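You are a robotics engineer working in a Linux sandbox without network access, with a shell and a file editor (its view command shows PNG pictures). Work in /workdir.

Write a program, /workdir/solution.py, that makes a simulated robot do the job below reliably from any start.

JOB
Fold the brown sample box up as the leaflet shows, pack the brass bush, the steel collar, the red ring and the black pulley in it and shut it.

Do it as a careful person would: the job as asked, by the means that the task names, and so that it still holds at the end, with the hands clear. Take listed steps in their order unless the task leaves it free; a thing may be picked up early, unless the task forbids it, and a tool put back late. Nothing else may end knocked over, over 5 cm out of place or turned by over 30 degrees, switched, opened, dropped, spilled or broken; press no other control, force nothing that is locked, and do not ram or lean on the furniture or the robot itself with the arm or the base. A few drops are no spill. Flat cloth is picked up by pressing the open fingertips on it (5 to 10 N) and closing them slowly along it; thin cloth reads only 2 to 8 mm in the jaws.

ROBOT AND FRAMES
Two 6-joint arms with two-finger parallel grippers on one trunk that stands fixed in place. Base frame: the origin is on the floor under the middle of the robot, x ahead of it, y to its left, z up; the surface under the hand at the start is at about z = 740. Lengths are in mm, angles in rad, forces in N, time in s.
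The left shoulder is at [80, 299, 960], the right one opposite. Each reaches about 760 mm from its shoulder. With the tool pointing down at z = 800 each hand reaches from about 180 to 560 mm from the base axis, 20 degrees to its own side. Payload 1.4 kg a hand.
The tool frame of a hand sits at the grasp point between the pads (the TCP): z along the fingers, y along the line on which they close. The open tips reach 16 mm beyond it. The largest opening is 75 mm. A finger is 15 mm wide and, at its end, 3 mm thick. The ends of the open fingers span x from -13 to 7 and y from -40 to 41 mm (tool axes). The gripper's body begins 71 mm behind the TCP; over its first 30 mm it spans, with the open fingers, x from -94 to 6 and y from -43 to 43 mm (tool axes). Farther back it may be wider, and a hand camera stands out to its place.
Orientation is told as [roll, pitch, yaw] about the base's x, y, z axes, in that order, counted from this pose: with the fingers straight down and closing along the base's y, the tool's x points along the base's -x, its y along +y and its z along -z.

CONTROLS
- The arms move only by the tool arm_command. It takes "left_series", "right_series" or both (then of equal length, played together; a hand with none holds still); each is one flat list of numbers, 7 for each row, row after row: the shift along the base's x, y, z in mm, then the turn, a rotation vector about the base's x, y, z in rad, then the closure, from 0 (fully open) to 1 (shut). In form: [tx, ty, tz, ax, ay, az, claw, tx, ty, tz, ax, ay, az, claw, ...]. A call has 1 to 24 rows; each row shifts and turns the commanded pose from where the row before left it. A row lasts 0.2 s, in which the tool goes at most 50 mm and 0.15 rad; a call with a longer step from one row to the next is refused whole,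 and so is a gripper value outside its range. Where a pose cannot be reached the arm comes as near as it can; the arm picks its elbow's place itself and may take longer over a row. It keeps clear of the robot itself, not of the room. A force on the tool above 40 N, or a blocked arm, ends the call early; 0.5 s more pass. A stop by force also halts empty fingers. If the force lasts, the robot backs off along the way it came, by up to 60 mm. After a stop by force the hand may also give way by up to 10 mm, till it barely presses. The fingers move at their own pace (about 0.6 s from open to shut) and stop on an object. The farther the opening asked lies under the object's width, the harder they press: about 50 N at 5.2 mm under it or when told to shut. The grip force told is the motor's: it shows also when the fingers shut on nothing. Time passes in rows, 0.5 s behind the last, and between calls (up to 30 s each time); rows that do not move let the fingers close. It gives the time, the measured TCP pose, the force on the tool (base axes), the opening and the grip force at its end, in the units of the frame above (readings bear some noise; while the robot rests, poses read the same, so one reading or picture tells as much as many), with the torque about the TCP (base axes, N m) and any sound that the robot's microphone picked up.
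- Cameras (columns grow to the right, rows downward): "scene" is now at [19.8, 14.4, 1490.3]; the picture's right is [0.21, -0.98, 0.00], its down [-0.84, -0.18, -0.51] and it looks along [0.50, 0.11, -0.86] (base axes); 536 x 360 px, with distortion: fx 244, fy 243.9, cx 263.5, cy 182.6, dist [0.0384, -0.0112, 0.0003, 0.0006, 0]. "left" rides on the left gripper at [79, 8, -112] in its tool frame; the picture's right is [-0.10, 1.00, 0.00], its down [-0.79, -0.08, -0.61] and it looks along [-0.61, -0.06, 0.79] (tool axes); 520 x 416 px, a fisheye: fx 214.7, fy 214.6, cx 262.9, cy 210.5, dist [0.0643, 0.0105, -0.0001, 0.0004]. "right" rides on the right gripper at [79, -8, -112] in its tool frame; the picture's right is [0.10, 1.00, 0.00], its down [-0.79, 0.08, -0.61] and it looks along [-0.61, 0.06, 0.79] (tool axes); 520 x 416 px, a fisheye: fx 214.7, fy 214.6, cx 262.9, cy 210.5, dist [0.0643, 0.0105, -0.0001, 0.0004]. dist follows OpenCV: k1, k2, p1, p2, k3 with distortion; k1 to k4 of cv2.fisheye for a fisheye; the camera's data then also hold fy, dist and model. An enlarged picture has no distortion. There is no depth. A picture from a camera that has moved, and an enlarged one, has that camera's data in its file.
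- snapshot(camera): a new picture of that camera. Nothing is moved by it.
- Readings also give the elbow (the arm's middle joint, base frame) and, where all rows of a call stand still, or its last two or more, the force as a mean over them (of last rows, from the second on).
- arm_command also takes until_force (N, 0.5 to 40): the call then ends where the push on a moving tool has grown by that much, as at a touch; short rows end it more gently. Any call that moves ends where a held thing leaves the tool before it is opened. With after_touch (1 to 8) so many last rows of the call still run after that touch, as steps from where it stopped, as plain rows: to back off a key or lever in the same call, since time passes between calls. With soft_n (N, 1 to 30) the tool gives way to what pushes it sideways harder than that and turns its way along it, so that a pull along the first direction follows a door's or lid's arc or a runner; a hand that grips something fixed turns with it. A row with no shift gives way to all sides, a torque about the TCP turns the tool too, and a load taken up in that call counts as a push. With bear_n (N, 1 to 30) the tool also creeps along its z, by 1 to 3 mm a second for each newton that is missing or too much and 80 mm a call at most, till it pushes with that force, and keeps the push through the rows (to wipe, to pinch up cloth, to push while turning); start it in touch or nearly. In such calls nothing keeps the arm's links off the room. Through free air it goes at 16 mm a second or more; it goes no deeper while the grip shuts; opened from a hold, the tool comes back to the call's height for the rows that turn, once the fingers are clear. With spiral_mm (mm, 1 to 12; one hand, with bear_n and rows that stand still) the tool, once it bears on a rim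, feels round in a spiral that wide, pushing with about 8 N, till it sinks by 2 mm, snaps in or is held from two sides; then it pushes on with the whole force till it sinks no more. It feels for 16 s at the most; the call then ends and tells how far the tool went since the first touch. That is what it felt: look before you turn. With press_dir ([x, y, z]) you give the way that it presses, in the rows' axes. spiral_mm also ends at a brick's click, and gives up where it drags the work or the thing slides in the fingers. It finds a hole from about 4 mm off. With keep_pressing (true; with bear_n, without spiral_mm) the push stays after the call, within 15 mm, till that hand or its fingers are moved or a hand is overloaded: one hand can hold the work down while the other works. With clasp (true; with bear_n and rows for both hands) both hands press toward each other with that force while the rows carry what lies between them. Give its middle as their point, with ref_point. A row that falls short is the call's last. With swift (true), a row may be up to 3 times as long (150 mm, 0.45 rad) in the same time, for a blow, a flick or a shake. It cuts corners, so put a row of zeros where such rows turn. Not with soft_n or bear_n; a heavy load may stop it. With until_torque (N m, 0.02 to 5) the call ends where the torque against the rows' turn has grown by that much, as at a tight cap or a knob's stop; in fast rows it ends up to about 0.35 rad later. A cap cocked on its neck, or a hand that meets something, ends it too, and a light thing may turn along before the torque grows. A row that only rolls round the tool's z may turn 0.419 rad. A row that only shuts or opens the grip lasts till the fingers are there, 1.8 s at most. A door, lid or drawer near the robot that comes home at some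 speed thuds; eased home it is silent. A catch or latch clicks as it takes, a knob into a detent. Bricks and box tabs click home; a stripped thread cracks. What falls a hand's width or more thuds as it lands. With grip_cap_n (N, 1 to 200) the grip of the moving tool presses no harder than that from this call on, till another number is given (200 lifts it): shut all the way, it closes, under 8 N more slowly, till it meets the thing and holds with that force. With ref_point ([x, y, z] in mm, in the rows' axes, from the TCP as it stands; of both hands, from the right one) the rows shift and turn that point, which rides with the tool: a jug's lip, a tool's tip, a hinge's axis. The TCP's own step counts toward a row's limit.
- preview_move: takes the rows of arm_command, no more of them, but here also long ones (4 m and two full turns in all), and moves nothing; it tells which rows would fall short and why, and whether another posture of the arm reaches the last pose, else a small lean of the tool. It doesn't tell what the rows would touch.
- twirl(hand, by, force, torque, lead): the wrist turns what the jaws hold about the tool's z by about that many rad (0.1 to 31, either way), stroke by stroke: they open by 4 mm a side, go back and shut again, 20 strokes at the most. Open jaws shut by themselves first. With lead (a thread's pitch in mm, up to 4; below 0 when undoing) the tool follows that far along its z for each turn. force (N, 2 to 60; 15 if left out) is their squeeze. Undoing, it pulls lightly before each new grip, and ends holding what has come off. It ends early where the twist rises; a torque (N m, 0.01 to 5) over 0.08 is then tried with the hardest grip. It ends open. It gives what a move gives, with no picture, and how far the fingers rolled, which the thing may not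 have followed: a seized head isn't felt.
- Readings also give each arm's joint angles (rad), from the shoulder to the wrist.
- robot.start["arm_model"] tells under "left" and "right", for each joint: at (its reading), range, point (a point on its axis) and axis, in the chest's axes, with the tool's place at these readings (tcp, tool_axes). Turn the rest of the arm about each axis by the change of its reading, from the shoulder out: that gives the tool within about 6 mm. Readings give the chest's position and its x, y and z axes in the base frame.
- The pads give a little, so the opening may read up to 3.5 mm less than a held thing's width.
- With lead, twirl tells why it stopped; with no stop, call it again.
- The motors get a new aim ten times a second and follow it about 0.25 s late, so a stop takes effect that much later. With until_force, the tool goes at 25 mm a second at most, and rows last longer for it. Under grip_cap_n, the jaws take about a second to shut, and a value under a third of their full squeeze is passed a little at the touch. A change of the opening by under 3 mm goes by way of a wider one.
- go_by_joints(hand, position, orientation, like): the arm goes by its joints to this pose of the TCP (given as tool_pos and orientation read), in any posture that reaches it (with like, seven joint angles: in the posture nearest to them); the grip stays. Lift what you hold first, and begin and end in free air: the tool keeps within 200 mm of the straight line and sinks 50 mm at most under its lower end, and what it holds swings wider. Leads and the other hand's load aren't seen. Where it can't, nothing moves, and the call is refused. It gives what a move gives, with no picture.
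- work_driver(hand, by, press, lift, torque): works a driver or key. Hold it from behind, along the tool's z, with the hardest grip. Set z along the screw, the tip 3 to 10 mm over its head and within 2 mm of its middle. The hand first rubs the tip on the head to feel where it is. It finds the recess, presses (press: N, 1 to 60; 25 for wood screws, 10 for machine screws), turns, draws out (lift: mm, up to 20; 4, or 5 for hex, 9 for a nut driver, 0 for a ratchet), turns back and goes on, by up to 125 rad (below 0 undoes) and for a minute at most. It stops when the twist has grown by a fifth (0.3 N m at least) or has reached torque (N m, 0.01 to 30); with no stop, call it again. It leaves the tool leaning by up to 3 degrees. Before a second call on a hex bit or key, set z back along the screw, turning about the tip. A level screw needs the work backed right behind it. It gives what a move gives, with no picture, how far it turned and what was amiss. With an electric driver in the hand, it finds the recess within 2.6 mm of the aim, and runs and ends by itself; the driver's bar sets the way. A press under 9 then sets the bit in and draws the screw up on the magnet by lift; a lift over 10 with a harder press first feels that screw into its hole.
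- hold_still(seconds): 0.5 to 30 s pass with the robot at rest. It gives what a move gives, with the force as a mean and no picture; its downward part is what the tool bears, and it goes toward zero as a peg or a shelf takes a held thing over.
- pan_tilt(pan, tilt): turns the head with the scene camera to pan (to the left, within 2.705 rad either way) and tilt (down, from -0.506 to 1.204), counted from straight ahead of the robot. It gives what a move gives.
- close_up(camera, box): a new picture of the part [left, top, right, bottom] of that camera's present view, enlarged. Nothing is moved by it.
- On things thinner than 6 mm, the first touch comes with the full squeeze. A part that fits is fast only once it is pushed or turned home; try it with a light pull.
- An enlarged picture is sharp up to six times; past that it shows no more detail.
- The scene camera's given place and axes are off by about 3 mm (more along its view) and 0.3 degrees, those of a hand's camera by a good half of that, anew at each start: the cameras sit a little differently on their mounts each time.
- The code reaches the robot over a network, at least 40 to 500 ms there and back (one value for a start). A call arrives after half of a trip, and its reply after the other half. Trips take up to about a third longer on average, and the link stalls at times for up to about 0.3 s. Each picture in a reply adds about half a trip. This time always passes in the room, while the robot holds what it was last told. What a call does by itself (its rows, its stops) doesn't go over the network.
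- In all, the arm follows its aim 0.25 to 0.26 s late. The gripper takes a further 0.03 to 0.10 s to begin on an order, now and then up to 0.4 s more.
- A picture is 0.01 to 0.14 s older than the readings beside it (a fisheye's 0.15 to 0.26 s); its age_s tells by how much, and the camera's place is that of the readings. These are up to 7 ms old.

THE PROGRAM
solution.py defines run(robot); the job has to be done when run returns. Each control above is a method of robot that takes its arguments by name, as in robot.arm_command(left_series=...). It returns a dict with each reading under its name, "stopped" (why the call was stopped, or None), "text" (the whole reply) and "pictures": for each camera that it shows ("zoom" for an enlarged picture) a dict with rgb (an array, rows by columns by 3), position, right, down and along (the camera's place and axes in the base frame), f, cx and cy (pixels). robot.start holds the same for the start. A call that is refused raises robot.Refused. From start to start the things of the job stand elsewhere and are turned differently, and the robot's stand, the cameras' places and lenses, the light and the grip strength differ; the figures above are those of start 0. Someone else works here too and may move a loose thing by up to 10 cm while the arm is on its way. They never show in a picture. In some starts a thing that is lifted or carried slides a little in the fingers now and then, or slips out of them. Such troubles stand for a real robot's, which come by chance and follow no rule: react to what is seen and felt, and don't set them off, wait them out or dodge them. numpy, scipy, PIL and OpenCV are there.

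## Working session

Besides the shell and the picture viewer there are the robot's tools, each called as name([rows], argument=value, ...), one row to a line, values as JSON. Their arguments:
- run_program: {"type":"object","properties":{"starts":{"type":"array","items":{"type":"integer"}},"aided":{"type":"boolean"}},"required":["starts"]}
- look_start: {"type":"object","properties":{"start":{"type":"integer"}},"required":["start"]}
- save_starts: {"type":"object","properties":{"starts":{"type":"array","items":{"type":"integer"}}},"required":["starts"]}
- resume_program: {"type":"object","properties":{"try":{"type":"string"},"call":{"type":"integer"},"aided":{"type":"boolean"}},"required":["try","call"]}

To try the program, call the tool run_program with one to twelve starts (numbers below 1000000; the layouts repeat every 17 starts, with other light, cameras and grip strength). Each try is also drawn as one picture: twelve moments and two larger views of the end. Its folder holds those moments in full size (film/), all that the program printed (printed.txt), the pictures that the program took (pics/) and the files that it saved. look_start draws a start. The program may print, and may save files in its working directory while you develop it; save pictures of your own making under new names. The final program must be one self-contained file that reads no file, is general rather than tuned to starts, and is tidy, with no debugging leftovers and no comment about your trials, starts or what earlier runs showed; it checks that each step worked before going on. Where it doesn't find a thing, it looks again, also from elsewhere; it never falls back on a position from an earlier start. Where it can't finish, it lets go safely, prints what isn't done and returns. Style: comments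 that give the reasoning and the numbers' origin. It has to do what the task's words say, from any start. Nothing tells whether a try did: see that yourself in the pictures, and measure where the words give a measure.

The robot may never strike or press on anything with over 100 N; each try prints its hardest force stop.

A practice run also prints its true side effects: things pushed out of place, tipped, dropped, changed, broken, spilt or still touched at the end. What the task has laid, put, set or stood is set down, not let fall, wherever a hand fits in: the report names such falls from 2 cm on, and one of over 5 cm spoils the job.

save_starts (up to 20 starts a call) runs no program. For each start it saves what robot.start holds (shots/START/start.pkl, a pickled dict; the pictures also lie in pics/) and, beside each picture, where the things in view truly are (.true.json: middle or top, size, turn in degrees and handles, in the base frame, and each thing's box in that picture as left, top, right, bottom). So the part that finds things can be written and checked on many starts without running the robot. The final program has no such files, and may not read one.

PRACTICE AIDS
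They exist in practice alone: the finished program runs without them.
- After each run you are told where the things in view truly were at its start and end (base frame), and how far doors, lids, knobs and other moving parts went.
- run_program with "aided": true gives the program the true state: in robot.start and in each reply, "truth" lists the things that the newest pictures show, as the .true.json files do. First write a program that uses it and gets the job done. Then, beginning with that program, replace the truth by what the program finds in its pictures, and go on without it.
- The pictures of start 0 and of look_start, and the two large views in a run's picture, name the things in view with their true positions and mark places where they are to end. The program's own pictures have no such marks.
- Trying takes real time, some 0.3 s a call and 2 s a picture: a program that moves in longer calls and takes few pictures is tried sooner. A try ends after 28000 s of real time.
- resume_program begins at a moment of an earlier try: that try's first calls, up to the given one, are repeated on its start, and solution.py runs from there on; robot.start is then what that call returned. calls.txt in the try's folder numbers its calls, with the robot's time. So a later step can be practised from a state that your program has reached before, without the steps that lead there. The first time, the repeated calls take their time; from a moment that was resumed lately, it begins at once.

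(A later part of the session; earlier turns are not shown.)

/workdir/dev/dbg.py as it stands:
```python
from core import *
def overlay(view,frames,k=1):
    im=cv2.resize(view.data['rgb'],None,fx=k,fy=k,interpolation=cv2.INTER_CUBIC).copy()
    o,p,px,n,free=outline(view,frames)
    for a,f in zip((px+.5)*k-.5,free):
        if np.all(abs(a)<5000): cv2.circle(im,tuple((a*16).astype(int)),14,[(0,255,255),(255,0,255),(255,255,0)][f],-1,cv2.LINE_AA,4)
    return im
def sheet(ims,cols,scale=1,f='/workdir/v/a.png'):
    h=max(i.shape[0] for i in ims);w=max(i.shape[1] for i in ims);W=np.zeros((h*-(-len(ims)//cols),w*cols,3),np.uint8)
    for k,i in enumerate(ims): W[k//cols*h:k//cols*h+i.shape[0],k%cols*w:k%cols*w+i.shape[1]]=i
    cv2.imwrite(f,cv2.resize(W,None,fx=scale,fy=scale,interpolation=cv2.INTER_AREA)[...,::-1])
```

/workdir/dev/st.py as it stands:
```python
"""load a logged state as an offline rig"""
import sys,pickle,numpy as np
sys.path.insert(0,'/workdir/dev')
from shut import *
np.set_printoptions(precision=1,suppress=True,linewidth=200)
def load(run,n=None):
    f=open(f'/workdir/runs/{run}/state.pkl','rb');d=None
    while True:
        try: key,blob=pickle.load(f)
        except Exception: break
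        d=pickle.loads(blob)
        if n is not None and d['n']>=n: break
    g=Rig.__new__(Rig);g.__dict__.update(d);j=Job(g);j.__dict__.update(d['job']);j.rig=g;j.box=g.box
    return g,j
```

```bash
cd /workdir; cat dev/rig.py; cat dev/driver.py; ls runs | tail -30
```

```text
import re
import time
from contextlib import suppress
from core import *

# ---------------------------------------------------------------- moving

# N mm per rad: a joint's torque over the angle by which it trails its aim. At the tool that is about 0.35 N a mm,
# so steps of 4 mm a row meet a surface gently, and forces are set by aiming beyond it.
STIFFNESS = np.array([80, 80, 80, 10, 10, 10]) * 1e3
FELL_SHORT = r'(left|right) hand out of reach.*?\(row (\d+): .*?short by ([\d.]+) mm and ([\d.]+) rad'


class Trouble(Exception):
    """A move or a step did not go as planned."""


def leaning(yaw, lean=0, toward=0):
    """Tool turned by yaw about the vertical, its body then leant toward a compass direction (all degrees)."""
    return from_vector(rad(lean) * turn(Z, rad(toward)) @ Y) @ turn(Z, rad(yaw)) @ DOWN


class Rig:
    """The robot, with what has been seen of its errors and of the box.

    Poses are true ones; an aim is what has to be sent for one: (TCP, tool axes, opening or None to keep it).
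    """

    def __init__(self, robot):
        self.robot, self.reply = robot, robot.start
        chest = np.array(robot.start['chest position'])
        self.chains = {h: Chain(robot.start['arm_model'][h], chest) for h in HANDS}
        self.box = Tracker(self.chains)
        self.sent = {h: read_pose(self.reply, h) for h in HANDS}
        self.opening = {h: 75. for h in HANDS}
        self.lag = {h: np.zeros(6) for h in HANDS}
        self.clicks = 0

    def call(self, name, **arguments):
        """Use one of the robot's controls; keeps its readings and counts the clicks that it has heard."""
        try:
            reply = getattr(self.robot, name)(**arguments)
        except self.robot.Refused as refusal:
            raise Trouble(str(refusal))
        self.reply = {**self.reply, **reply}
        self.clicks += sum(line.count('click') for line in re.findall(r'heard:.*', reply['text']))
        return reply

    def joints(self, hand):
        """The joint angles at which the arm's model agrees with the tool's reading."""
        read = np.array(self.reply[hand + '_joint angles'])[Chain.USED]
        return self.chains[hand].inverse(*read_pose(self.reply, hand), read)[0]

    def width(self, hand):
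        return self.reply[hand + '_grip_width']

    def where(self, hand, at=TIP):
        """True place of a point of the tool, and the tool's true axes."""
        p, R = self.chains[hand].forward(self.joints(hand) + self.box.offsets(hand))[:2]
        return p + R @ at, R

    def touched(self, hand, at):
        """A point of the tool stands on the bench; under a light load it reads 1.5 mm too deep."""
        point = self.where(hand, at)[0]
        points, axes = self.chains[hand].forward(self.joints(hand) + self.box.offsets(hand))[2:]
        self.box.feel(hand, np.cross(axes, point - points)[:, 2], TABLE - 1.5 - point[2])

    def picture(self, camera):
        """A new picture, as a View."""
        # A hand camera's picture is up to 0.26 s old: it must not date from the end of the last move.
        time.sleep(0.3)
        picture = self.call('snapshot', camera=camera)['pictures'][camera]
        return self.box.view(picture, camera, self.joints(camera) if camera in HANDS else None)

    def look(self, camera):
        """Bring the box up to date from a new picture; the head camera helps where a hand's has lost it."""
        for eye in (camera, 'scene', camera):
            if self.box.follow(self.picture(eye)) > RECOGNISED and eye == camera:
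                return
        raise Trouble('the box is not recognised')

    def solve(self, hand, point, R, at=TIP):
        """True joint angles that put the tool point `at` on `point`; None where there are none."""
        now = self.joints(hand)
        for seed in (now, np.r_[now[:5], 0]):
            q, miss = self.chains[hand].inverse(point - R @ at, R, seed, self.box.offsets(hand))
            if miss < 1:
                return q

    def reaches(self, hand, poses, spare=0.06):
        """Whether all (point, R) are within reach with `spare` rad left in each joint for sag and pushing."""
        low, high = self.chains[hand].range.T + self.box.offsets(hand)
        solutions = (self.solve(hand, *pose) for pose in poses)
        return all(q is not None and (q > low + spare).all() and (q < high - spare).all() for q in solutions)

    def aim(self, hand, point, R, at=TIP, force=None, moment=0, opening=None):
        """The pose to send so that the tool point `at` truly comes to `point` and exerts a force (N) and a
        moment (N mm) there: the joints are springs, so each is sent its torque's worth beyond the place."""
        chain, q = self.chains[hand], self.solve(hand, point, R, at)
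        if q is None:
            raise Trouble(f'the {hand} hand does not reach {np.round(point)}')
        if force is not None:
            points, axes = chain.forward(q)[2:]
            q = q + (axes * (np.cross(point - points, force) + moment)).sum(1) / STIFFNESS
        return *chain.forward(q - self.box.offsets(hand) + self.lag[hand])[:2], opening

    def steps(self, hand, way, step, spin):
        """A way cut into aims that lie at most `step` mm and `spin` rad apart."""
        (p, R), opening, aims = self.sent[hand], self.opening[hand], []
        for p1, R1, opening1 in way:
            opening1 = opening if opening1 is None else opening1
            swing = to_vector(R1 @ R.T)
            n = int(max(1, np.ceil(np.linalg.norm(p1 - p) / step), np.ceil(np.linalg.norm(swing) / spin)))
            # The fingers open in step with the way, but shut in one go: only that gives their full squeeze.
            first = min(opening1, max(opening, self.width(hand))) if opening1 > opening else opening1
            aims += [(p + k * (p1 - p), from_vector(k * swing) @ R, first + k * (opening1 - first))
                     for k in np.arange(1, n + 1) / n]
            p, R, opening = p1, R1, opening1
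        return aims

    def rows(self, hand, aims):
        """Aims as the flat series of arm_command."""
        before = [self.sent[hand], *aims]
        return [float(x) for (p1, R1, opening), (p, R, *_) in zip(aims, before)
                for x in (*p1 - p, *to_vector(R1 @ R.T), np.clip(1 - opening / 75, 0, 1))]

    def move(self, ways, step=45, spin=0.14, **options):
        """Send each hand along its way, a list of aims, by at most `step` mm and `spin` rad a row
        (the robot takes 50 mm, 0.15 rad and 24 rows a call)."""
        shortfalls = 0
        while any(ways.values()):
            ways = {h: self.steps(h, way or [(*self.sent[h], None)], step, spin) for h, way in ways.items()}
            count = min(24, max(map(len, ways.values())))
            part = {h: (way + way[-1:] * count)[:count] for h, way in ways.items()}
            reply = self.call('arm_command', **{h + '_series': self.rows(h, part[h]) for h in ways}, **options)
            short = {h: (int(row), float(mm), float(angle))
                     for h, row, mm, angle in re.findall(FELL_SHORT, reply['text'])}
            # A row that falls short is the call's last, and the aim stays at the nearest pose within reach.
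            count = min([count] + [row for row, _, _ in short.values()])
            for h in ways:
                (p, R, self.opening[h]), (p1, R1) = part[h][count - 1], read_pose(reply, h)
                _, mm, angle = short.get(h, (0, 0, 0))
                self.sent[h] = p + mm * unit(p1 - p), from_vector(angle * unit(to_vector(R1 @ R.T))) @ R
            if 'commanded pose is now the measured' in reply['text']:
                # A stop takes the load off both arms; one that only holds the work down has to bear on it again.
                idle = {h: [(*self.sent[h], None)] for h in HANDS if h not in ways}
                self.sent = {h: read_pose(reply, h) for h in HANDS}
                self.move(idle, step=6)
            # Aims lie beyond their poses by the load's worth, and ways through the air have room to spare.
            shortfalls += bool(short)
            if reply['stopped'] or shortfalls > 12 or any(mm > (25 if step > 30 else 8) or angle > 0.15
                                                          for _, mm, angle in short.values()):
                raise Trouble(reply['stopped'] or 'a pose was out of reach')
            ways = {h: way[count:] for h, way in ways.items()}

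    def meets_body(self, hand, point, R, at):
        """Whether the robot would refuse to press down at a pose because the hand comes too near its trunk."""
        way = self.route(hand, point + 50 * Z, R, at, 75)[:-2] + [self.aim(hand, point, R, at, -4 * Z, opening=75)]
        rows = self.rows(hand, self.steps(hand, way, np.inf, np.inf))
        return "robot's body" in self.call('preview_move', **{hand + '_series': rows})['text']

    def push(self, hand, way, **options):
        """A move on which card may spring out of the jaws: that stops the robot, but here it is no loss."""
        for _ in range(4):
            try:
                return self.move({hand: way}, **options)
            except Trouble as trouble:
                if 'left the tool' not in str(trouble):
                    raise
                way = way[-1:]

    def wait(self, seconds):
        self.call('hold_still', seconds=seconds)

    def grip(self, hand, opening, **options):
        self.move({hand: [(*self.sent[hand], opening)]}, **options)

    def route(self, hand, point, R, at=TIP, opening=None, clear=70):
        """Aims that take the hand up till its tips are `clear` mm over the bench, across and down to a pose.
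        The way across is straight in the joints, so that no joint meets its end on it."""
        chain, now = self.chains[hand], self.joints(hand)
        level = TABLE + clear + (chain.forward(now + self.lag[hand])[0] - self.where(hand, 0 * Z)[0])[2]

        def raised(p, R):
            return p + Z * max(0, level - (p + R @ TIP)[2]), R

        goal = self.aim(hand, point, R, at, opening=opening)
        first = chain.inverse(*raised(*self.sent[hand]), now)[0]
        last = chain.inverse(*raised(*goal[:2]), self.solve(hand, point, R, at))[0]
        count = int(abs(last - first).max() / 0.4) + 2
        way = [(*raised(*chain.forward(q)[:2]), None) for q in np.linspace(first, last, count)]
        # The goal is repeated for two rows, in which the arm comes to rest.
        return way[:-1] + [(*way[-1][:2], opening)] + [goal] * 3

    def learn_lag(self, hand):
        """In free air the gap between the aim and the reading is sag and friction; later aims allow for it."""
        q = self.joints(hand)
        self.lag[hand] = self.chains[hand].inverse(*self.sent[hand], q)[0] - q

    def travel(self, hand, point, R, at=TIP, opening=None, clear=70):
        """Go to a pose in free air by way of `route`."""
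        self.move({hand: self.route(hand, point, R, at, opening, clear)}, grip_cap_n=200)
        self.learn_lag(hand)

    def settle(self, hand, point, R, at=TIP, within=1.5, tries=2):
        """Go the last bit to a pose in free air and work off what sag and friction leave of the way."""
        for _ in range(tries):
            self.move({hand: [self.aim(hand, point, R, at)] * 2}, step=15)
            self.learn_lag(hand)
            if np.linalg.norm(self.where(hand, at)[0] - point) < within:
                break
import sys
sys.path.insert(0,'/workdir/dev')
from lab import *
from shut import *
@guarded
def run(g,j):
    j.do()
090_start130
090_start134
090_start141
090_start142
090_start151
091_start130
091_start140
091_start143
091_start144
091_start145
091_start146
091_start147
091_start148
091_start149
091_start150
091_start152
091_start153
092_start130
093_start204
093_start205
093_start206
093_start207
093_start208
093_start209
093_start210
093_start211
093_start212
093_start213
093_start214
093_start215
```

```bash
cd /workdir/dev; PYTHONPATH=.:$PYTHONPATH python3 t48.py 091; echo; PYTHONPATH=.:$PYTHONPATH python3 t48.py 090
```

```text
44.4 146 side- far 41 40 pitch 0 [22.8 19.9  3.8 29.4] w5.5 g12
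56.6 144 wing+ near 40 40 pitch 40 [17.1 12.4 -5.8 27.3] w6.2 g18
58.4 130 flap near 47 47 pitch 11 [ 11.8  13.1 -10.6  25.3] w5.3 g10
65.0 150 wing+ near 37 34 pitch 32 [ 19.2  12.1 -11.6  30.3] w5.2 g8
68.9 130 flap near 38 37 pitch 11 [18.2 14.1 -0.6 27.5] w5.1 g6
70.0 150 side+ near 44 44 pitch 10 [20.3 14.3 -6.1 30.8] w5.8 g13
70.9 147 wing- near 42 41 pitch 31 [16.3 12.4 -7.5 25.4] w5.0 g12
71.8 150 wing+ near 45 44 pitch 32 [ 14.   12.1 -10.8  27.7] w5.5 g11
73.2 149 wing+ near 41 40 pitch 32 [17.7 12.1 -8.8 26.8] w4.9 g12
73.6 149 side+ near 45 45 pitch 40 [ 19.4  14.5 -13.6  31.3] w4.9 g9
75.3 130 wing- near 42 41 pitch 40 [16.8 10.5 -9.1 25.2] w4.4 g12
76.6 145 flap near 42 42 pitch 11 [16.1 13.5 -7.3 26.2] w4.3 g15
76.8 144 side+ near 41 42 pitch 32 [ 19.6  12.6 -10.8  31.9] w4.5 g11
78.1 153 flap near 46 45 pitch 10 [15.  11.6 -4.  24.1] w4.8 g8
79.3 144 side+ near 38 38 pitch 31 [ 22.6  11.9 -10.8  27.8] w4.9 g7
79.8 143 side+ near 45 44 pitch 21 [ 19.6  14.  -14.   28.3] w4.3 g7
80.1 130 flap near 48 47 pitch 11 [13.6 13.  -3.4 22.4] w4.6 g5
80.1 153 wing+ near 44 43 pitch 40 [15.  11.7 -6.9 23.4] w4.8 g7
80.2 143 wing+ near 50 48 pitch 32 [ 13.6  11.3 -11.   22.8] w4.3 g5
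80.3 140 flap near 43 42 pitch 22 [15.8 12.7 -6.2 24.9] w4.5 g6
80.3 152 side+ near 45 44 pitch 31 [19.6 13.6 -9.2 27.2] w5.2 g6
80.6 145 wing- far 45 43 pitch 9 [14.8 14.  -1.  24. ] w4.1 g4
80.8 153 wing- far 45 43 pitch 20 [16.1 11.8  2.5 20.3] w4.8 g4
81.4 147 side- near 41 40 pitch 32 [ 20.9  12.7 -13.4  25. ] w4.2 g7
81.8 146 flap near 47 46 pitch 10 [14.6 12.3 -2.4 23.3] w4.1 g6
82.2 147 wing+ far 47 46 pitch 10 [14.3 11.8  1.1 20.3] w4.4 g5
82.2 148 side+ near 44 43 pitch 21 [18.5 14.6 -9.  25.6] w4.4 g6
82.2 149 wing+ near 46 46 pitch 39 [15.  10.6 -4.2 19.6] w4.9 g5
82.4 140 side+ near 48 48 pitch 39 [16.6 16.9 -9.  28.9] w4.2 g7
82.4 146 wing+ near 50 49 pitch 21 [12.7 12.2 -5.2 20.7] w4.1 g5
82.4 149 flap near 47 47 pitch 11 [13.1 11.7 -2.8 20.4] w4.5 g4
82.5 153 side+ near 43 43 pitch 10 [20.8 14.1 -7.1 25.9] w4.1 g7
82.8 130 side- near 41 40 pitch 32 [ 21.1  12.2 -12.7  20.4] w4.1 g5
82.8 145 side+ near 44 43 pitch 39 [21.6 12.3 -8.  26.2] w4.3 g5
82.8 147 flap near 47 46 pitch 10 [13.8 11.8 -0.8 21.1] w4.2 g5
83.1 140 wing- far 47 46 pitch 0 [15.1 11.8 -1.4 23.2] w3.9 g4
83.2 150 flap near 46 45 pitch 11 [12.7 13.1 -4.3 22.4] w4.3 g3
83.2 152 wing+ near 49 48 pitch 20 [14.1 11.2 -2.1 18.5] w4.4 g4
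83.4 143 flap near 48 47 pitch 10 [12.6 13.5 -2.7 21.5] w4.3 g5
83.5 145 side- far 45 45 pitch 0 [17.7 14.3  0.5 30. ] w4.3 g6
83.6 144 flap near 45 44 pitch 21 [13.7 11.2 -3.8 21.1] w4.2 g5
83.7 143 wing- far 42 40 pitch 0 [16.6 12.3  2.4 23.6] w4.3 g6
83.8 130 side+ far 43 43 pitch 0 [18.4 14.3  0.2 30.2] w4.6 g7
83.8 153 side- far 45 45 pitch 0 [20.6 17.9  0.7 27.1] w4.3 g7
84.1 140 side- far 45 46 pitch 0 [19.9 13.9  0.3 23.1] w4.2 g4
84.2 150 side- far 43 43 pitch 0 [23.4 18.4  5.2 30.9] w4.3 g6
84.3 149 side- far 46 46 pitch 0 [16.4 13.1  1.8 22. ] w4.5 g5
84.5 144 side- far 44 44 pitch 1 [18.2 14.9  0.  23.1] w4.4 g4
84.5 152 flap near 47 46 pitch 11 [14.  12.4 -2.  19.9] w4.1 g3
84.7 147 side+ far 40 40 pitch 0 [21.9 12.3  3.9 26.4] w4.2 g5
84.9 143 side- far 44 45 pitch 0 [20.1 15.1  2.8 26.6] w4.3 g4
85.0 146 wing- far 46 45 pitch 0 [12.7  9.7  2.  19.2] w4.1 g5
85.1 130 wing+ far 48 47 pitch 1 [13.7 12.7  1.7 16.9] w3.9 g4
85.1 152 wing- far 49 47 pitch 0 [14.  15.2  3.2 19.1] w4.4 g3
85.2 144 wing- far 44 42 pitch 0 [15.2 13.4  2.3 22. ] w3.9 g5
85.4 152 side- far 42 42 pitch 0 [19.4 13.2  3.  22.6] w4.1 g4
85.5 146 side- far 44 44 pitch 2 [16.9 14.1 -6.4 11.1] w3.7 g5
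85.6 146 side+ near 38 37 pitch 20 [ 23.5  14.1 -13.1  32.2] w2.2 g34
85.7 148 flap near 47 46 pitch 10 [13.3 11.5 -1.6 18.3] w3.8 g4
85.9 150 wing- far 47 46 pitch 1 [13.9 13.9  3.7 22.2] w3.8 g6
86.0 144 wing+ near 52 51 pitch 39 [13.2 12.  -0.8 17.4] w3.6 g4
86.3 148 side- far 42 42 pitch 0 [19.7 14.   1.4 24.5] w3.8 g6

68.1 130 wing- near 44 43 pitch 21 [14.6 13.1 -3.4 22.1] w7.1 g7
72.5 124 flap near 47 46 pitch 21 [14.  11.9 -2.6 22.1] w6.6 g6
72.7 120 wing- far 46 45 pitch 11 [16.5 16.1  6.1 29.7] w4.3 g24
73.0 130 wing- near 44 43 pitch 32 [15.3 11.4 -8.1 25.8] w4.4 g16
73.6 130 wing+ far 43 41 pitch 0 [17.7 11.6  6.  21.6] w6.7 g7
74.8 151 flap near 45 44 pitch 21 [14.  12.2 -3.2 22.2] w5.7 g6
77.4 141 wing- near 45 44 pitch 39 [15.3 11.9 -6.1 23.2] w5.0 g8
77.9 142 side+ near 48 47 pitch 39 [18.9 16.4 -4.9 27.2] w5.8 g6
78.7 124 flap near 46 46 pitch 22 [15.3 12.7 -1.1 23.3] w4.7 g7
78.9 142 side- far 44 44 pitch 0 [19.1 14.4  5.5 25.5] w6.5 g6
79.5 128 wing- far 43 42 pitch 11 [16.8 12.5  5.  24.6] w4.9 g8
79.5 142 side- far 44 44 pitch 1 [18.8 13.6  5.6 27.9] w6.1 g7
80.4 142 side- far 44 44 pitch 1 [19.3 15.6  6.1 28.8] w5.4 g8
82.3 151 side- far 46 46 pitch 1 [17.6 13.5  3.7 28.4] w4.9 g7
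82.6 124 side- near 46 44 pitch 31 [19.4 15.7 -8.9 28.5] w3.9 g8
84.4 120 side+ near 42 41 pitch 31 [ 20.3  14.1 -15.9  32.4] w2.1 g56
84.6 134 wing- far 44 44 pitch 32 [18.3 21.4 11.2 30.9] w3.9 g8
86.0 134 wing+ near 47 45 pitch 39 [13.8 11.7 -4.7 22.6] w3.0 g7
86.8 151 wing- far 48 46 pitch 11 [13.3 11.2  2.8 17.8] w3.6 g7
86.9 124 wing- near 49 48 pitch 40 [13.2 12.3 -5.8 22.3] w2.7 g10
86.9 134 side+ near 43 43 pitch 40 [20.3 13.6 -7.5 28.6] w2.3 g32
87.0 151 side+ near 47 45 pitch 39 [18.2 15.8 -9.6 27.7] w2.1 g60
87.1 134 side+ near 47 47 pitch 39 [18.1 16.2 -8.5 28.4] w2.1 g60
87.1 134 side- far 41 41 pitch 0 [20.  13.2  0.6 26.7] w3.5 g6
87.1 141 side- near 46 43 pitch 31 [19.3 15.6 -9.2 28.1] w2.2 g51
87.4 141 wing+ far 47 46 pitch 11 [12.5 12.4  2.3 19.8] w3.2 g8
88.5 124 side+ far 48 47 pitch 0 [18.  15.1  1.3 26.8] w2.7 g11
88.6 120 flap near 48 47 pitch 11 [13.1 10.8 -1.6 19.3] w2.1 g57
88.6 128 side+ near 48 48 pitch 40 [18.6 16.6 -4.7 27.9] w2.1 g58
88.7 128 wing+ near 56 55 pitch 39 [ 9.7 13.8 -1.8 19. ] w2.1 g58
88.7 128 flap near 47 46 pitch 11 [13.2 11.1 -3.6 21.7] w2.1 g58
88.8 124 wing+ far 47 45 pitch 10 [14.1 12.1  0.6 18.6] w2.7 g21
89.0 141 flap near 47 47 pitch 21 [13.6 12.2 -1.9 21.6] w2.2 g52
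89.1 134 flap near 49 48 pitch 22 [12.1 11.6 -1.7 19.4] w2.1 g60
90.1 141 side+ far 49 48 pitch 0 [17.3 16.3  0.9 25.5] w2.2 g51
90.3 128 side- far 41 41 pitch 0 [20.1 13.3  1.7 25.7] w2.4 g58
90.3 142 wing- far 48 47 pitch 21 [16.1 16.   4.8 21.3] w2.0 g53
90.9 130 side+ far 43 42 pitch 0 [20.8 14.8  3.8 24.2] w2.1 g55
```

```bash
cd /workdir/runs; tail -50 093_start213/calls.txt | cut -c1-260; cat 093_start213/printed.txt
```

```text
522 870.3 s arm_command
523 870.8 s snapshot
524 874.8 s arm_command
525 875.2 s snapshot
526 876.9 s arm_command
527 877.9 s arm_command
528 879.6 s arm_command
529 880.5 s arm_command
530 881.5 s arm_command
531 887.2 s arm_command
532 890.4 s arm_command
533 892.5 s hold_still
534 893.8 s arm_command
535 894.6 s arm_command
536 896.1 s arm_command
537 896.5 s snapshot
538 898.6 s arm_command
539 899.1 s snapshot
540 900.5 s arm_command
541 902.4 s arm_command
542 903.4 s arm_command
543 904.2 s arm_command
544 909.9 s arm_command
545 912.5 s arm_command
546 915.2 s hold_still
547 916.9 s arm_command
548 918.6 s arm_command
549 919.4 s arm_command
550 923.9 s arm_command
551 925.1 s arm_command
552 926.6 s arm_command
553 927.1 s snapshot
554 928.9 s arm_command
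555 929.4 s snapshot
556 930.9 s arm_command
557 932.1 s arm_command
558 934.0 s arm_command
559 935.5 s arm_command
560 936.5 s arm_command
561 937.4 s arm_command
562 938.4 s arm_command
563 940.1 s arm_command
564 941.0 s arm_command
565 942.0 s arm_command
566 943.8 s arm_command
567 945.6 s arm_command
568 948.5 s arm_command
569 948.9 s snapshot
570 949.5 s snapshot
571 950.0 s snapshot
Stopped (the flap is not flat between the fingers). Not done: raising the wings and the flap, raising the back wall, packing the parts, shutting the lid.
```

```bash
cd /workdir/dev; grep -n "def take_hold" -A42 steps_089.bak
```

```text
218:    def take_hold(self, hand, name, how, tilt):
219-        """Straddle a raised panel and shut on it, which brings it into line with the fingers.
220-        Returns how far from the crease the fingertips hold it; None if a close look finds it too low."""
221-        rig, width = self.rig, self.span(name)
222-
223-        def plan():
224-            level, out = polar(width, 90 + tilt - self.bend(name))
225-            r = max(level - 19, 12, (out + 8) * np.tan(rad(-tilt)))
226-            return level, r, r * out / level - 12, out + 6
227-
228-        def pose(r, out):
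229-            c = Crease(rig, name, **how)
230-            return c.point(*(polar(r, 90 + tilt) + polar(out, tilt))), c.tool(tilt), c.tip(0)
231-
232-        level, r, inner, outer = plan()
233-        opening = outer - inner + 4
234-        rig.travel(hand, *pose(level + 20, outer - opening / 2), opening)
235-        rig.look(hand)
236-        level, r, inner, outer = plan()
237-        if level - r < 9:
238-            return None
239-        middle = outer - opening / 2
240-        rig.settle(hand, *pose(level + 5, middle), tries=1)
241-        rig.move({hand: [rig.aim(hand, *pose(r, middle))]}, step=8)
242-        # The edge rises as the panel comes into line and takes the pad along: shut by steps, and rise with it.
243-        rise = 0.6 * (width - level)
244-        rig.push(hand, [rig.aim(hand, *pose(r + rise * k ** 2, middle * (1 - k)), opening=opening * (1 - k) + 4 * k)
245-                        for k in np.linspace(0, 1, 7)[1:]], step=8)
246-        rig.report(hand, name, 'caught')
247-        rig.push(hand, [(*rig.sent[hand], 0)])
248-        rig.report(hand, name, 'pinched')
249-        if not 1 < rig.width(hand) < 6:
250-            raise Trouble(f'the {name} is not flat between the fingers')
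251-        return r + rise
252-
253-    def overfold(self, hand, name, along=0, top=139):
254-        rig = self.rig
255-        # The wrist bends only so far away from the robot. Where it runs out, the box is drawn nearer meanwhile.
256-        for nearer in (0, 15, 30, 45):
257-            try:
258-                how = self.across(hand, name, [(25, 60, 0), (nearer - 15, 15, top - 90)], along)
259-                break
260-            except Trouble:
```

```bash
cd /workdir/dev; cat lab.py; cat lg.sh; cat st.py
```

```text
"""Development wrapper: log, truth, overlays, resume."""
import pickle, glob, os, time, traceback
import rig as _rig
from rig import *
from dbg import overlay
np.set_printoptions(precision=1,suppress=True,linewidth=200)
LOG=open('log.txt','w')
def log(*a): print(*a,file=LOG,flush=True)
SHORT={'right side':'side+','left side':'side-','right front ear':'front ear+','left front ear':'front ear-','right back ear':'back ear+','left back ear':'back ear-','front wall':'front','wall top':'top','inner wall':'inner','back wall':'back','lid':'lid','lid flap':'flap','right lid wing':'wing+','left lid wing':'wing-'}
AB={n:''.join(w[0] for w in n.split())+(n[-1] if n[-1] in '+-' else n[1]) for n in HINGES}
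START=int(os.getcwd().split('start')[-1]) if 'start' in os.getcwd() else -1
CUR=[None];_follow=Tracker.follow
def follow(box,view):
    r=_follow(box,view);s=CUR[0]
    if s: cv2.imwrite(f'ov{s.n:03d}.png',overlay(view,box.frames())[...,::-1]);log('  look',view.camera,'%.2f'%r,s.state())
    return r
Tracker.follow=follow
def _tinit(t,*a):
    Exception.__init__(t,*a)
    if CUR[0] and 'not reach' not in a[0] and 'stopped' not in a[0]: log('  ??',CUR[0].n,a[0][:120])
Trouble.__init__=_tinit
def start_at(j,k):
    plan=j.plan()[k:];j.plan=lambda:plan
class Lab(Rig):
    def __init__(s,robot):
        s.clicks=0;s.truth={};s.n=0;s.rec=[];s.np=0;s.resumed=False
        if robot.start['t']>0.5:
            r=robot.start;best=(1e9,)
            for f in sorted(glob.glob(f'/workdir/runs/*start{START}/state.pkl'))[-40:]:
                fh=open(f,'rb')
                while True:
                    try: key,blob=pickle.load(fh)
                    except Exception: break
                    d=abs(r['t']-key[0])*.05+sum(np.linalg.norm(np.array(r[h+'_tool_pos'])-k) for h,k in zip(HANDS,key[1:]))
                    if d<=best[0]+1e-9: best=(d,blob,f)
            s.__dict__.update(pickle.loads(best[1]));s.robot=robot;s.reply={**s.reply,**r};s.resumed=True;s.box.__dict__.setdefault('casts',{c:np.array([v,0]) for c,v in s.box.__dict__.get('grey',{}).items()});log('resumed',round(best[0],2),best[2],'call',s.n)
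        else: Rig.__init__(s,robot)
        s.note(robot.start)
    def note(s,r):
        for t in r.get('truth',[]): s.truth[t['name']]=t
        now={t['name']:t for t in r.get('truth',[])}
        if now: s.fresh=set(now)
        if 'brown sample box lid' in now and 'brown sample box' in now and 'brown sample box back wall' not in now:
            d=np.array(now['brown sample box lid']['pivot'])-now['brown sample box']['centre'];n='brown sample box back wall'
            s.truth[n]={'now':deg(np.arctan2(d[2]-125*np.sin(rad(now['brown sample box']['tilt'])),np.hypot(*d[:2])-76.5))};s.fresh.add(n)
    def save(s):
        s.job={k:v for k,v in s.jobref.__dict__.items() if k not in('rig','box','plan')};d={k:v for k,v in s.__dict__.items() if k not in('robot','reply','jobref')};d['reply']={k:v for k,v in s.reply.items() if k not in('pictures','truth','text')}
        with open('state.pkl','ab') as f: pickle.dump(((s.reply['t'],*[np.array(s.reply[h+'_tool_pos']) for h in HANDS]),pickle.dumps(d)),f)
    def call(s,name,**k):
        s.save()
        r=Rig.call(s,name,**k);s.n+=1;s.note(r)
        if name in('arm_command','hold_still'):
            extra=[l for l in r['text'].split('\n') if l and not l.startswith(('t:','left_','right_','chest','head','left joints','right joints','stops so far'))]
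            if extra: log('   >',s.n,' | '.join(extra)[:220])
        return r
    def ta(s): return {SHORT[n[17:]]:t['now'] for n,t in s.truth.items() if 'now' in t and n[17:] in SHORT}
    def tpose(s):
        b=s.truth['brown sample box'];return np.array([*b['centre'][:2],rad(b['yaw'])])
    def state(s):
        p=s.box.pose;ta=s.ta();A=s.box.angles;o=f"#{s.n} t{s.reply['t']:.0f} box {p[0]:.0f},{p[1]:.0f},{deg(p[2])%360:.0f}"
        if 'brown sample box' in s.truth:
            b=s.truth['brown sample box'];o+=f" (true {b['centre'][0]:.0f},{b['centre'][1]:.0f},{b['yaw']%360:.0f} z{b['centre'][2]-740:.0f} tilt{b['tilt']})"
        return o+' '+' '.join(f"{AB[n]}={A[n]:.0f}"+(f"({ta[n]:.0f})" if n in ta else '') for n in HINGES if abs(A[n])>2 or abs(ta.get(n,0))>2)
    def picture(s,camera):
        view=Rig.picture(s,camera)
        pickle.dump((view.data,camera,view.q,s.box.x,s.box.P,s.box.casts,{**s.ta(),**{n:s.truth[n] for n in PARTS if n in s.fresh}}),open(f'view{s.n:03d}.pkl','wb'))
        cv2.imwrite(f'ov{s.n:03d}.png',view.data['rgb'][...,::-1]);CUR[0]=s;return view
    def report(s,h,name,tag):
        r=s.reply;ta={SHORT[n[17:]]:t['now'] for n,t in s.truth.items() if 'now' in t and n[17:] in SHORT and n in s.fresh};log('   ',s.n,tag,name,'w%.1f g%.0f'%(s.width(h),r[h+'_grip_force']),'F',np.array(r[h+'_force']),'M',np.array(r[h+'_moment'])*10,' '.join(f'{AB[n]}={a:.1f}' for n,a in ta.items() if abs(a)>2 and name in PANELS and (n==name or n in ancestry(name) or name in ancestry(n) or name=='front' and n[:4] in('side','fron') or name=="lid" and n[:4]!="fron" and n not in("top","inner"))))
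    def note_mishap(s,t): s.say('TROUBLE '+repr(t)[:160]+' @ '+' '.join(f'{f.name}:{f.lineno}' for f in traceback.extract_tb(t.__traceback__)[1:]))
    def say(s,t): log('  !!',s.n,t)
    def note_part(s,name,p,cam):
        t=s.truth.get(name)
        log('   ',s.n,'part',name,cam,p if p is None else p-TABLE*Z,'err',None if p is None or t is None else (p-t['centre'])[:2],'true z',t and (t['centre'][2]-740,t['tilt']))
    def snap(s,camera,box=None):
        picture=(s.call('snapshot',camera=camera)['pictures'][camera] if box is None else s.call('close_up',camera=camera,box=box)['pictures']['zoom'])
        cv2.imwrite(f'ov{s.n:03d}.png',picture['rgb'][...,::-1])
def guarded(f):
    def run(robot):
        from shut import Job
        g=Lab(robot);job=Job(g)
        if g.resumed: job.__dict__.update(g.job);job.rig=g;job.box=g.box
        g.jobref=job
        try: f(g,job)
        except Exception: log(''.join(l+'\n' for l in traceback.format_exc().split('\n')[-14:] if '^^' not in l and '~~' not in l))
        g.save();log('END',g.state())
    return run
#!/bin/bash
# lg.sh run [grep-pattern] [width]
for d in /workdir/runs/$1*; do echo "#### $d"; grep -E "${2:-.}" $d/log.txt | sed 's/  look //; s/ z[0-2] tilt0//' | cut -c1-${3:-200}; done
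"""load a logged state as an offline rig"""
import sys,pickle,numpy as np
sys.path.insert(0,'/workdir/dev')
from shut import *
np.set_printoptions(precision=1,suppress=True,linewidth=200)
def load(run,n=None):
    f=open(f'/workdir/runs/{run}/state.pkl','rb');d=None
    while True:
        try: key,blob=pickle.load(f)
        except Exception: break
        d=pickle.loads(blob)
        if n is not None and d['n']>=n: break
    g=Rig.__new__(Rig);g.__dict__.update(d);j=Job(g);j.__dict__.update(d['job']);j.rig=g;j.box=g.box
    return g,j
```

```bash
cd /workdir/runs; for r in 091_start146 091_start144 091_start130 091_start150 090_start130 090_start124; do echo "## $r"; grep -E -B2 -A5 "caught (side|wing|flap)" $r/log.txt | grep -vE "^--" | grep -E "caught|pinched|over |\?\?|>" | cut -c1-150 | head -32; done
```

```text
## 091_start146
    109 caught side+ w2.2 g34 F [-1.6  2.3 10.3] M [ 1.8 -1.3  0.9] s+=85.6
    111 pinched side+ w2.2 g45 F [1.2 0.1 0.8] M [ 0.4 -1.4 -0.1] s+=85.2
    114 over side+ w1.9 g45 F [ 2.7  0.6 10.9] M [-0.1  1.   0.6] fe+=-10.5 s+=141.2 be+=-10.7
    196 caught side- w5.5 g12 F [ 2.1 -0.9  1.9] M [0.5 0.9 0.7] s-=44.4
    198 pinched side- w0.0 g45 F [ 1.4 -0.7  1.2] M [-0.2  0.  -0.1] s-=33.2
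   > 239 stopped in row 6 (left hand): the held thing left the tool; the commanded pose is now the measured one
    241 caught side- w3.7 g5 F [-0.3  0.5  7.1] M [0.4 1.4 0.6] s-=85.5
    243 pinched side- w2.2 g30 F [-0.5  0.2  0.7] M [-0.5  1.2 -0.2] s-=87.9
    246 over side- w2.2 g30 F [1.3 1.4 4. ] M [0.4 1.  0.2] fe-=-6.2 s-=138.8 be-=-6.4
   > 421 stopped in row 6 (right hand): the held thing left the tool; the commanded pose is now the measured one
   > 422 stopped in row 1 (right hand): the held thing left the tool; the commanded pose is now the measured one
    424 caught wing+ w4.1 g5 F [-0.8 -0.1  0.1] M [ 0.  -1.3 -0.1] w+=82.4
    426 pinched wing+ w2.2 g27 F [-0.8 -0.8  2.3] M [-0.2 -1.2 -0.3] w+=87.0
    429 over wing+ w2.2 g27 F [0.3 0.2 3.6] M [-0.1  0.   0.1] w+=137.1
   > 472 stopped in row 6 (right hand): the held thing left the tool; the commanded pose is now the measured one
    474 caught wing- w4.1 g5 F [ 1.6 -0.2  2. ] M [0.3 1.  0.2] w-=85.0
    476 pinched wing- w1.9 g59 F [0.  1.5 1.8] M [-0.6  1.6  0.2] w-=88.8
    479 over wing- w1.9 g59 F [-1.5 -0.3  6.3] M [-0.2  0.   0.3] w-=140.3
   > 520 stopped in row 6 (right hand): the held thing left the tool; the commanded pose is now the measured one
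    522 caught flap w4.1 g6 F [-0.3 -0.2  0.9] M [ 1.1 -0.2  0. ] fl=81.8
    524 pinched flap w2.2 g31 F [0.3 0.1 1.1] M [ 0.8  0.5 -0.3] fl=87.0
    527 over flap w2.2 g30 F [ 0.  -0.5  4.4] M [-0.2 -0.4 -0.3] fl=138.0
    536 caught flap w4.4 g2 F [-0.2  0.4  1.4] M [ 0.4 -0.5 -0.2] fl=84.4
    537 pinched flap w1.9 g59 F [1.1 0.8 0.8] M [0.  0.9 0. ] fl=89.7
## 091_start144
    124 caught side+ w4.5 g11 F [-0.8  0.   4.7] M [-0.3 -1.8  0.4] s+=76.8
   > 125 left hand out of reach, approached as far as the arm can: row 1 (row 1: the arm can't take that pose from this posture; short by 0.0 mm and 0
    126 pinched side+ w0.0 g44 F [ 0.8  1.  -0.6] M [-0.4 -0.2  0. ] s+=42.0
   > 152 stopped in row 6 (left hand): the held thing left the tool; the commanded pose is now the measured one
    154 caught side+ w4.9 g7 F [ 0.5 -0.2  4.7] M [-0.6 -1.2 -0.2] s+=79.3
   > 155 left hand out of reach, approached as far as the arm can: row 1 (row 1: the arm can't take that pose from this posture; short by 0.0 mm and 0
    156 pinched side+ w2.6 g20 F [ 0.  -0.9  0.8] M [ 0.  -1.3  0.1] s+=84.1
    159 over side+ w2.5 g19 F [ 0.3 -0.9  6.4] M [-0.1 -0.1  0.1] be+=-5.1 fe+=-4.9 s+=138.0
   > 208 stopped in row 6 (left hand): the held thing left the tool; the commanded pose is now the measured one
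    210 caught side- w4.4 g4 F [ 2.6 -0.5  1.6] M [0.5 1.4 0.5] s-=84.5
    211 pinched side- w2.0 g59 F [-2.5  1.7  0.5] M [-0.9  1.2 -0.2] s-=89.7
    214 over side- w2.0 g58 F [-1.4  0.5  4.9] M [ 0.1  1.5 -0.7] fe-=-6.0 s-=138.7 be-=-6.2
    389 caught wing+ w6.2 g18 F [-1.   1.6  3.6] M [ 0.  -1.6 -0.4] w+=56.6
    391 pinched wing+ w0.0 g43 F [-1.6  0.1  0.3] M [ 0.1 -0.1  0.3] w+=30.7
    435 caught wing+ w3.6 g4 F [-0.5  0.8  0.1] M [ 0.3 -0.7  0.3] w+=86.0
    436 pinched wing+ w2.0 g59 F [ 0.  -0.9  1.1] M [ 0.2 -1.1 -0.4] w+=89.0
    439 over wing+ w2.0 g59 F [-0.1  0.8  5.6] M [-0.5 -0.7  0.3] w+=139.4
   > 507 stopped in row 6 (right hand): the held thing left the tool; the commanded pose is now the measured one
   > 508 stopped in row 1 (right hand): the held thing left the tool; the commanded pose is now the measured one
    510 caught wing- w3.9 g5 F [2.6 1.3 3.9] M [ 0.4  0.9 -0.5] w-=85.2
    512 pinched wing- w2.0 g59 F [-1.2  0.6  6.4] M [0.8 1.6 0.5] w-=86.2
    515 over wing- w2.0 g59 F [-0.5  0.7  6.3] M [-0.5 -0.6  0.1] w-=140.3
   > 558 stopped in row 6 (right hand): the held thing left the tool; the commanded pose is now the measured one
    560 caught flap w4.2 g5 F [ 0.8 -0.9  0.6] M [ 0.8 -0.8 -0.2] fl=83.6
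    562 pinched flap w2.3 g29 F [ 0.  -0.1  1.7] M [ 0.6  1.  -0.2] fl=89.2
    565 over flap w2.3 g29 F [1.3 1.5 5. ] M [0.  0.1 0.1] fl=140.5
    574 caught flap w4.2 g2 F [1.  0.4 0.7] M [ 0.5 -0.4 -0.3] fl=85.3
    575 pinched flap w2.0 g59 F [-0.3 -0.2  0.2] M [-0.1 -0.6  0.1] fl=89.7
## 091_start130
   > 147 stopped in row 6 (right hand): the held thing left the tool; the commanded pose is now the measured one
    149 caught side- w4.1 g5 F [0.3 0.1 6.5] M [ 0.3 -1.2  0.4] s-=82.8
    151 pinched side- w2.3 g25 F [ 0.7 -0.5  3.9] M [-0.3 -1.  -0.3] s-=86.0
    154 over side- w2.3 g25 F [1.4 0.4 9.4] M [ 0.7 -0.3  0. ] fe-=-6.7 s-=139.3 be-=-6.7
   > 159 stopped in row 11 (right hand): the force on the tool passed its limit at 40 N (the readings are from after the stop); the commanded pose is 
    211 caught side+ w4.6 g7 F [-1.5 -0.9  4.3] M [ 0.6  1.3 -0.5] s+=83.8
    213 pinched side+ w2.5 g20 F [-0.1 -0.1  0.2] M [-0.5  0.6 -0.5] s+=89.8
    216 over side+ w2.5 g20 F [0.9 0.4 4.1] M [-0.7  0.8 -0.1] fe+=-6.7 be+=-6.7 s+=139.2
    414 caught wing- w4.4 g12 F [-1.6  0.7  0.5] M [-0.3 -1.3  0. ] w-=75.3
    416 pinched wing- w0.0 g42 F [ 0.2 -0.5  0.5] M [-0.3 -0.1  0. ] w-=35.5
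    460 caught wing- w3.9 g1 F [-0.5  0.3 -0.2] M [-0.3 -0.5  0. ] w-=86.5
    461 pinched wing- w2.1 g55 F [ 0.5  0.1 -0.5] M [-0.1 -0.7  0.4] w-=89.6
    464 over wing- w2.1 g55 F [-0.8  1.   3. ] M [-1.4 -0.2 -0.3] w-=138.3
   > 520 stopped in row 6 (left hand): the held thing left the tool; the commanded pose is now the measured one
   > 521 stopped in row 1 (left hand): the held thing left the tool; the commanded pose is now the measured one
    523 caught wing+ w3.9 g4 F [0.5 0.3 3.6] M [-0.1  1.3 -0.1] w+=85.1
    524 pinched wing+ w2.1 g55 F [ 0.8 -0.4  3.3] M [0.5 0.7 0.7] w+=89.9
    527 over wing+ w2.1 g55 F [-1.   0.6  5.7] M [ 0.   0.2 -0.1] w+=139.1
   > 600 stopped in row 1 (left hand): the held thing left the tool; the commanded pose is now the measured one
   > 601 stopped in row 1 (left hand): the held thing left the tool; the commanded pose is now the measured one
    603 caught flap w5.3 g10 F [ 0.5 -0.5  3.4] M [-1.3  1.1  0.1] fl=58.4
    605 pinched flap w3.2 g55 F [-1.  -0.4  5.8] M [-1.1 -0.2  0.2] fl=55.5
   > 607 stopped in row 9 (left hand): the held thing left the tool; the commanded pose is now the measured one
    610 over flap w0.0 g40 F [-0.7  1.6  1.8] M [-0.4  0.2 -0.2] fl=22.4
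   > 677 stopped in row 6 (left hand): the held thing left the tool; the commanded pose is now the measured one
    679 caught flap w5.1 g6 F [ 0.9 -0.1  3.6] M [-0.7  0.6  0.4] fl=68.9
    681 pinched flap w3.2 g55 F [-0.4  0.2  3.5] M [-1.1 -0.1  1. ] fl=49.4
   > 683 stopped in row 7 (left hand): the held thing left the tool; the commanded pose is now the measured one
    686 over flap w0.0 g42 F [-1.2  2.   1.8] M [-0.3  0.3  0.1] fl=27.6
   > 723 stopped in row 6 (left hand): the held thing left the tool; the commanded pose is now the measured one
    725 caught flap w4.6 g5 F [-0.6  0.8  4.5] M [-1.1  0.4  0.1] fl=80.1
    727 pinched flap w2.3 g22 F [0.8 1.  1.4] M [-0.7  0.   0.1] fl=87.2
## 091_start150
    113 caught side+ w5.8 g13 F [-1.5  0.7  6.5] M [ 0.5 -0.9 -0.3] s+=70.0
    115 pinched side+ w4.9 g60 F [-1.9 -0.1 10.4] M [ 0.7 -2.7 -0.8] s+=53.8
    118 over side+ w2.0 g60 F [-5.6  2.6 15.2] M [-1.1 -1.7 -0.7] fe+=-7.2 be+=-7.5 s+=139.7
   > 129 stopped in row 1 (left hand): the force on the tool passed its limit at 40 N (the readings are from after the stop); the commanded pose is no
   > 191 stopped in row 6 (left hand): the held thing left the tool; the commanded pose is now the measured one
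    193 caught side- w4.3 g6 F [ 0.6 -0.4 -0.2] M [-0.7  1.1  0.3] s-=84.2
    195 pinched side- w2.3 g25 F [ 0.6 -0.5  1.2] M [-0.3  1.1 -0.5] s-=89.8
    198 over side- w2.3 g26 F [-0.6 -0.8  4.1] M [0.2 1.4 0.2] fe-=-5.3 be-=-5.5 s-=138.3
    377 caught wing+ w5.5 g11 F [-0.1 -1.6  4.5] M [ 0.  -1.3  0.1] w+=71.8
    379 pinched wing+ w0.0 g42 F [-0.5 -0.4 -0.4] M [ 0.1 -0.6  0. ] w+=34.0
   > 407 stopped in row 1 (right hand): the held thing left the tool; the commanded pose is now the measured one
   > 408 stopped in row 1 (right hand): the held thing left the tool; the commanded pose is now the measured one
    410 caught wing+ w5.2 g8 F [0.6 0.7 1.9] M [-0.1 -0.9  0.2] w+=65.0
    412 pinched wing+ w2.9 g60 F [-0.5 -3.   8. ] M [-0.5 -1.5  0.5] w+=63.5
    415 over wing+ w1.7 g60 F [1.6 1.2 5.3] M [ 0.4  1.1 -0.4] w+=138.8
   > 458 stopped in row 6 (right hand): the held thing left the tool; the commanded pose is now the measured one
    460 caught wing- w3.8 g6 F [2.9 0.4 1. ] M [0.6 1.2 0.2] w-=85.9
    462 pinched wing- w2.3 g31 F [0.9 0.7 1.8] M [0.6 1.3 0.5] w-=88.9
    465 over wing- w2.3 g31 F [-0.2  0.6  3.6] M [-0.5  0.4  0. ] w-=139.3
    507 caught flap w4.3 g3 F [ 0.5 -1.5  1.3] M [ 0.7 -0.1 -0.1] fl=83.2
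    508 pinched flap w2.0 g60 F [ 0.1 -1.1  0.4] M [1.2 0.6 0.5] fl=88.7
    511 over flap w2.0 g60 F [0.6 0.3 6.2] M [-0.3  1.2 -0.1] fl=139.4
    520 caught flap w4.3 g0 F [ 1.7 -0.1 -1.1] M [ 0.3 -0.3  0. ] fl=86.2
    521 pinched flap w2.0 g60 F [-0.2 -0.5  2.1] M [ 0.2 -0.2  0.1] fl=90.0
## 090_start130
    150 caught side+ w2.1 g55 F [1.7 1.5 1.5] M [ 0.1  0.9 -0.1] s+=90.9
    151 pinched side+ w2.1 g55 F [1.8 1.5 1.6] M [0.1 0.9 0. ] s+=90.8
    154 over side+ w2.1 g55 F [0.8 0.3 4.1] M [-1.4  1.7 -0.1] fe+=-6.1 be+=-6.2 s+=138.7
    553 caught wing- w7.1 g7 F [-0.8  0.2  1.9] M [ 0.1 -0.8 -0.2] w-=68.1
    554 pinched wing- w7.1 g7 F [-1.4  0.1  1.2] M [ 0.  -0.9  0. ] w-=68.2
    584 caught wing- w4.4 g16 F [-1.4  0.   2.7] M [ 0.  -1.4  0.3] w-=73.0
    585 pinched wing- w4.4 g16 F [-2.2  0.3  3.7] M [ 0.3 -1.4  0.4] w-=73.0
    588 over wing- w2.5 g6 F [ 0.3 -0.7  5.2] M [0.2 0.6 0.4] w-=138.0
   > 590 left hand out of reach, approached as far as the arm can: row 1 (row 1: the arm can't take that pose from this posture; short by 0.0 mm and 0
    683 caught wing+ w6.7 g7 F [ 1.7 -1.4  1.3] M [-0.1  1.1  0.1] w+=73.6
    684 pinched wing+ w6.7 g7 F [ 2.1 -0.6  2.2] M [-0.4  1.4 -0.1] w+=73.6
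## 090_start124
    127 caught side- w3.9 g8 F [-2.1 -0.1  0.8] M [ 1.2 -1.5 -0.7] s-=82.6
    128 pinched side- w3.9 g8 F [-0.7  1.3  1. ] M [ 0.1 -1.5  0.1] s-=82.9
    131 over side- w2.0 g51 F [0.4 0.4 5.3] M [-0.7 -1.  -0.1] fe-=-4.1 s-=137.4 be-=-4.2
    173 caught side+ w2.7 g11 F [1.6 1.7 3.6] M [-0.6  1.5 -0.4] s+=88.5
    174 pinched side+ w2.7 g11 F [1.2 0.9 4.4] M [ 0.2  1.9 -0.5] s+=88.5
    177 over side+ w2.7 g12 F [-1.1  1.   3.6] M [ 0.3  0.8 -0.3] fe+=-5.0 s+=138.1 be+=-5.2
    389 caught wing- w2.7 g10 F [-0.3  1.2  1.3] M [-0.8 -1.1  0.6] w-=86.9
    390 pinched wing- w2.7 g9 F [-0.9 -0.9  1.6] M [ 0.  -1.6  0.7] w-=86.9
    393 over wing- w2.7 g10 F [ 0.4 -0.3  5.3] M [-0.8 -0.7  0. ] w-=139.0
    435 caught wing+ w2.7 g21 F [ 1.8 -0.1  1.6] M [-1.   0.9 -0.1] w+=88.8
    436 pinched wing+ w2.3 g21 F [ 1.4 -0.2  0.7] M [-1.2  1.3  0.2] w+=88.8
    439 over wing+ w2.3 g21 F [ 0.1 -0.1  3.8] M [-0.1  0.5  0.1] w+=138.4
    482 caught flap w6.6 g6 F [-0.9  1.   1.3] M [-1.  -0.2 -0.5] fl=72.5
    483 pinched flap w6.6 g6 F [-0.9  1.1  2.5] M [-1.6 -0.1 -0.4] fl=72.9
    509 caught flap w4.7 g7 F [-0.8  0.6  2.3] M [-1.3 -0.3 -0.4] fl=78.7
    510 pinched flap w4.7 g7 F [-0.8 -0.2  2.3] M [-1.3 -0.2 -0.2] fl=78.7
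    513 over flap w2.0 g51 F [0.8 1.1 5.2] M [ 0.1  1.5 -0.1] fl=140.9
    522 caught flap w2.0 g51 F [-0.1  0.3  0.3] M [-0.1 -0.4  0. ] fl=89.4
    523 pinched flap w2.0 g51 F [ 0.2 -0.6  0.5] M [-0.1  0.4  0.4] fl=89.5
```

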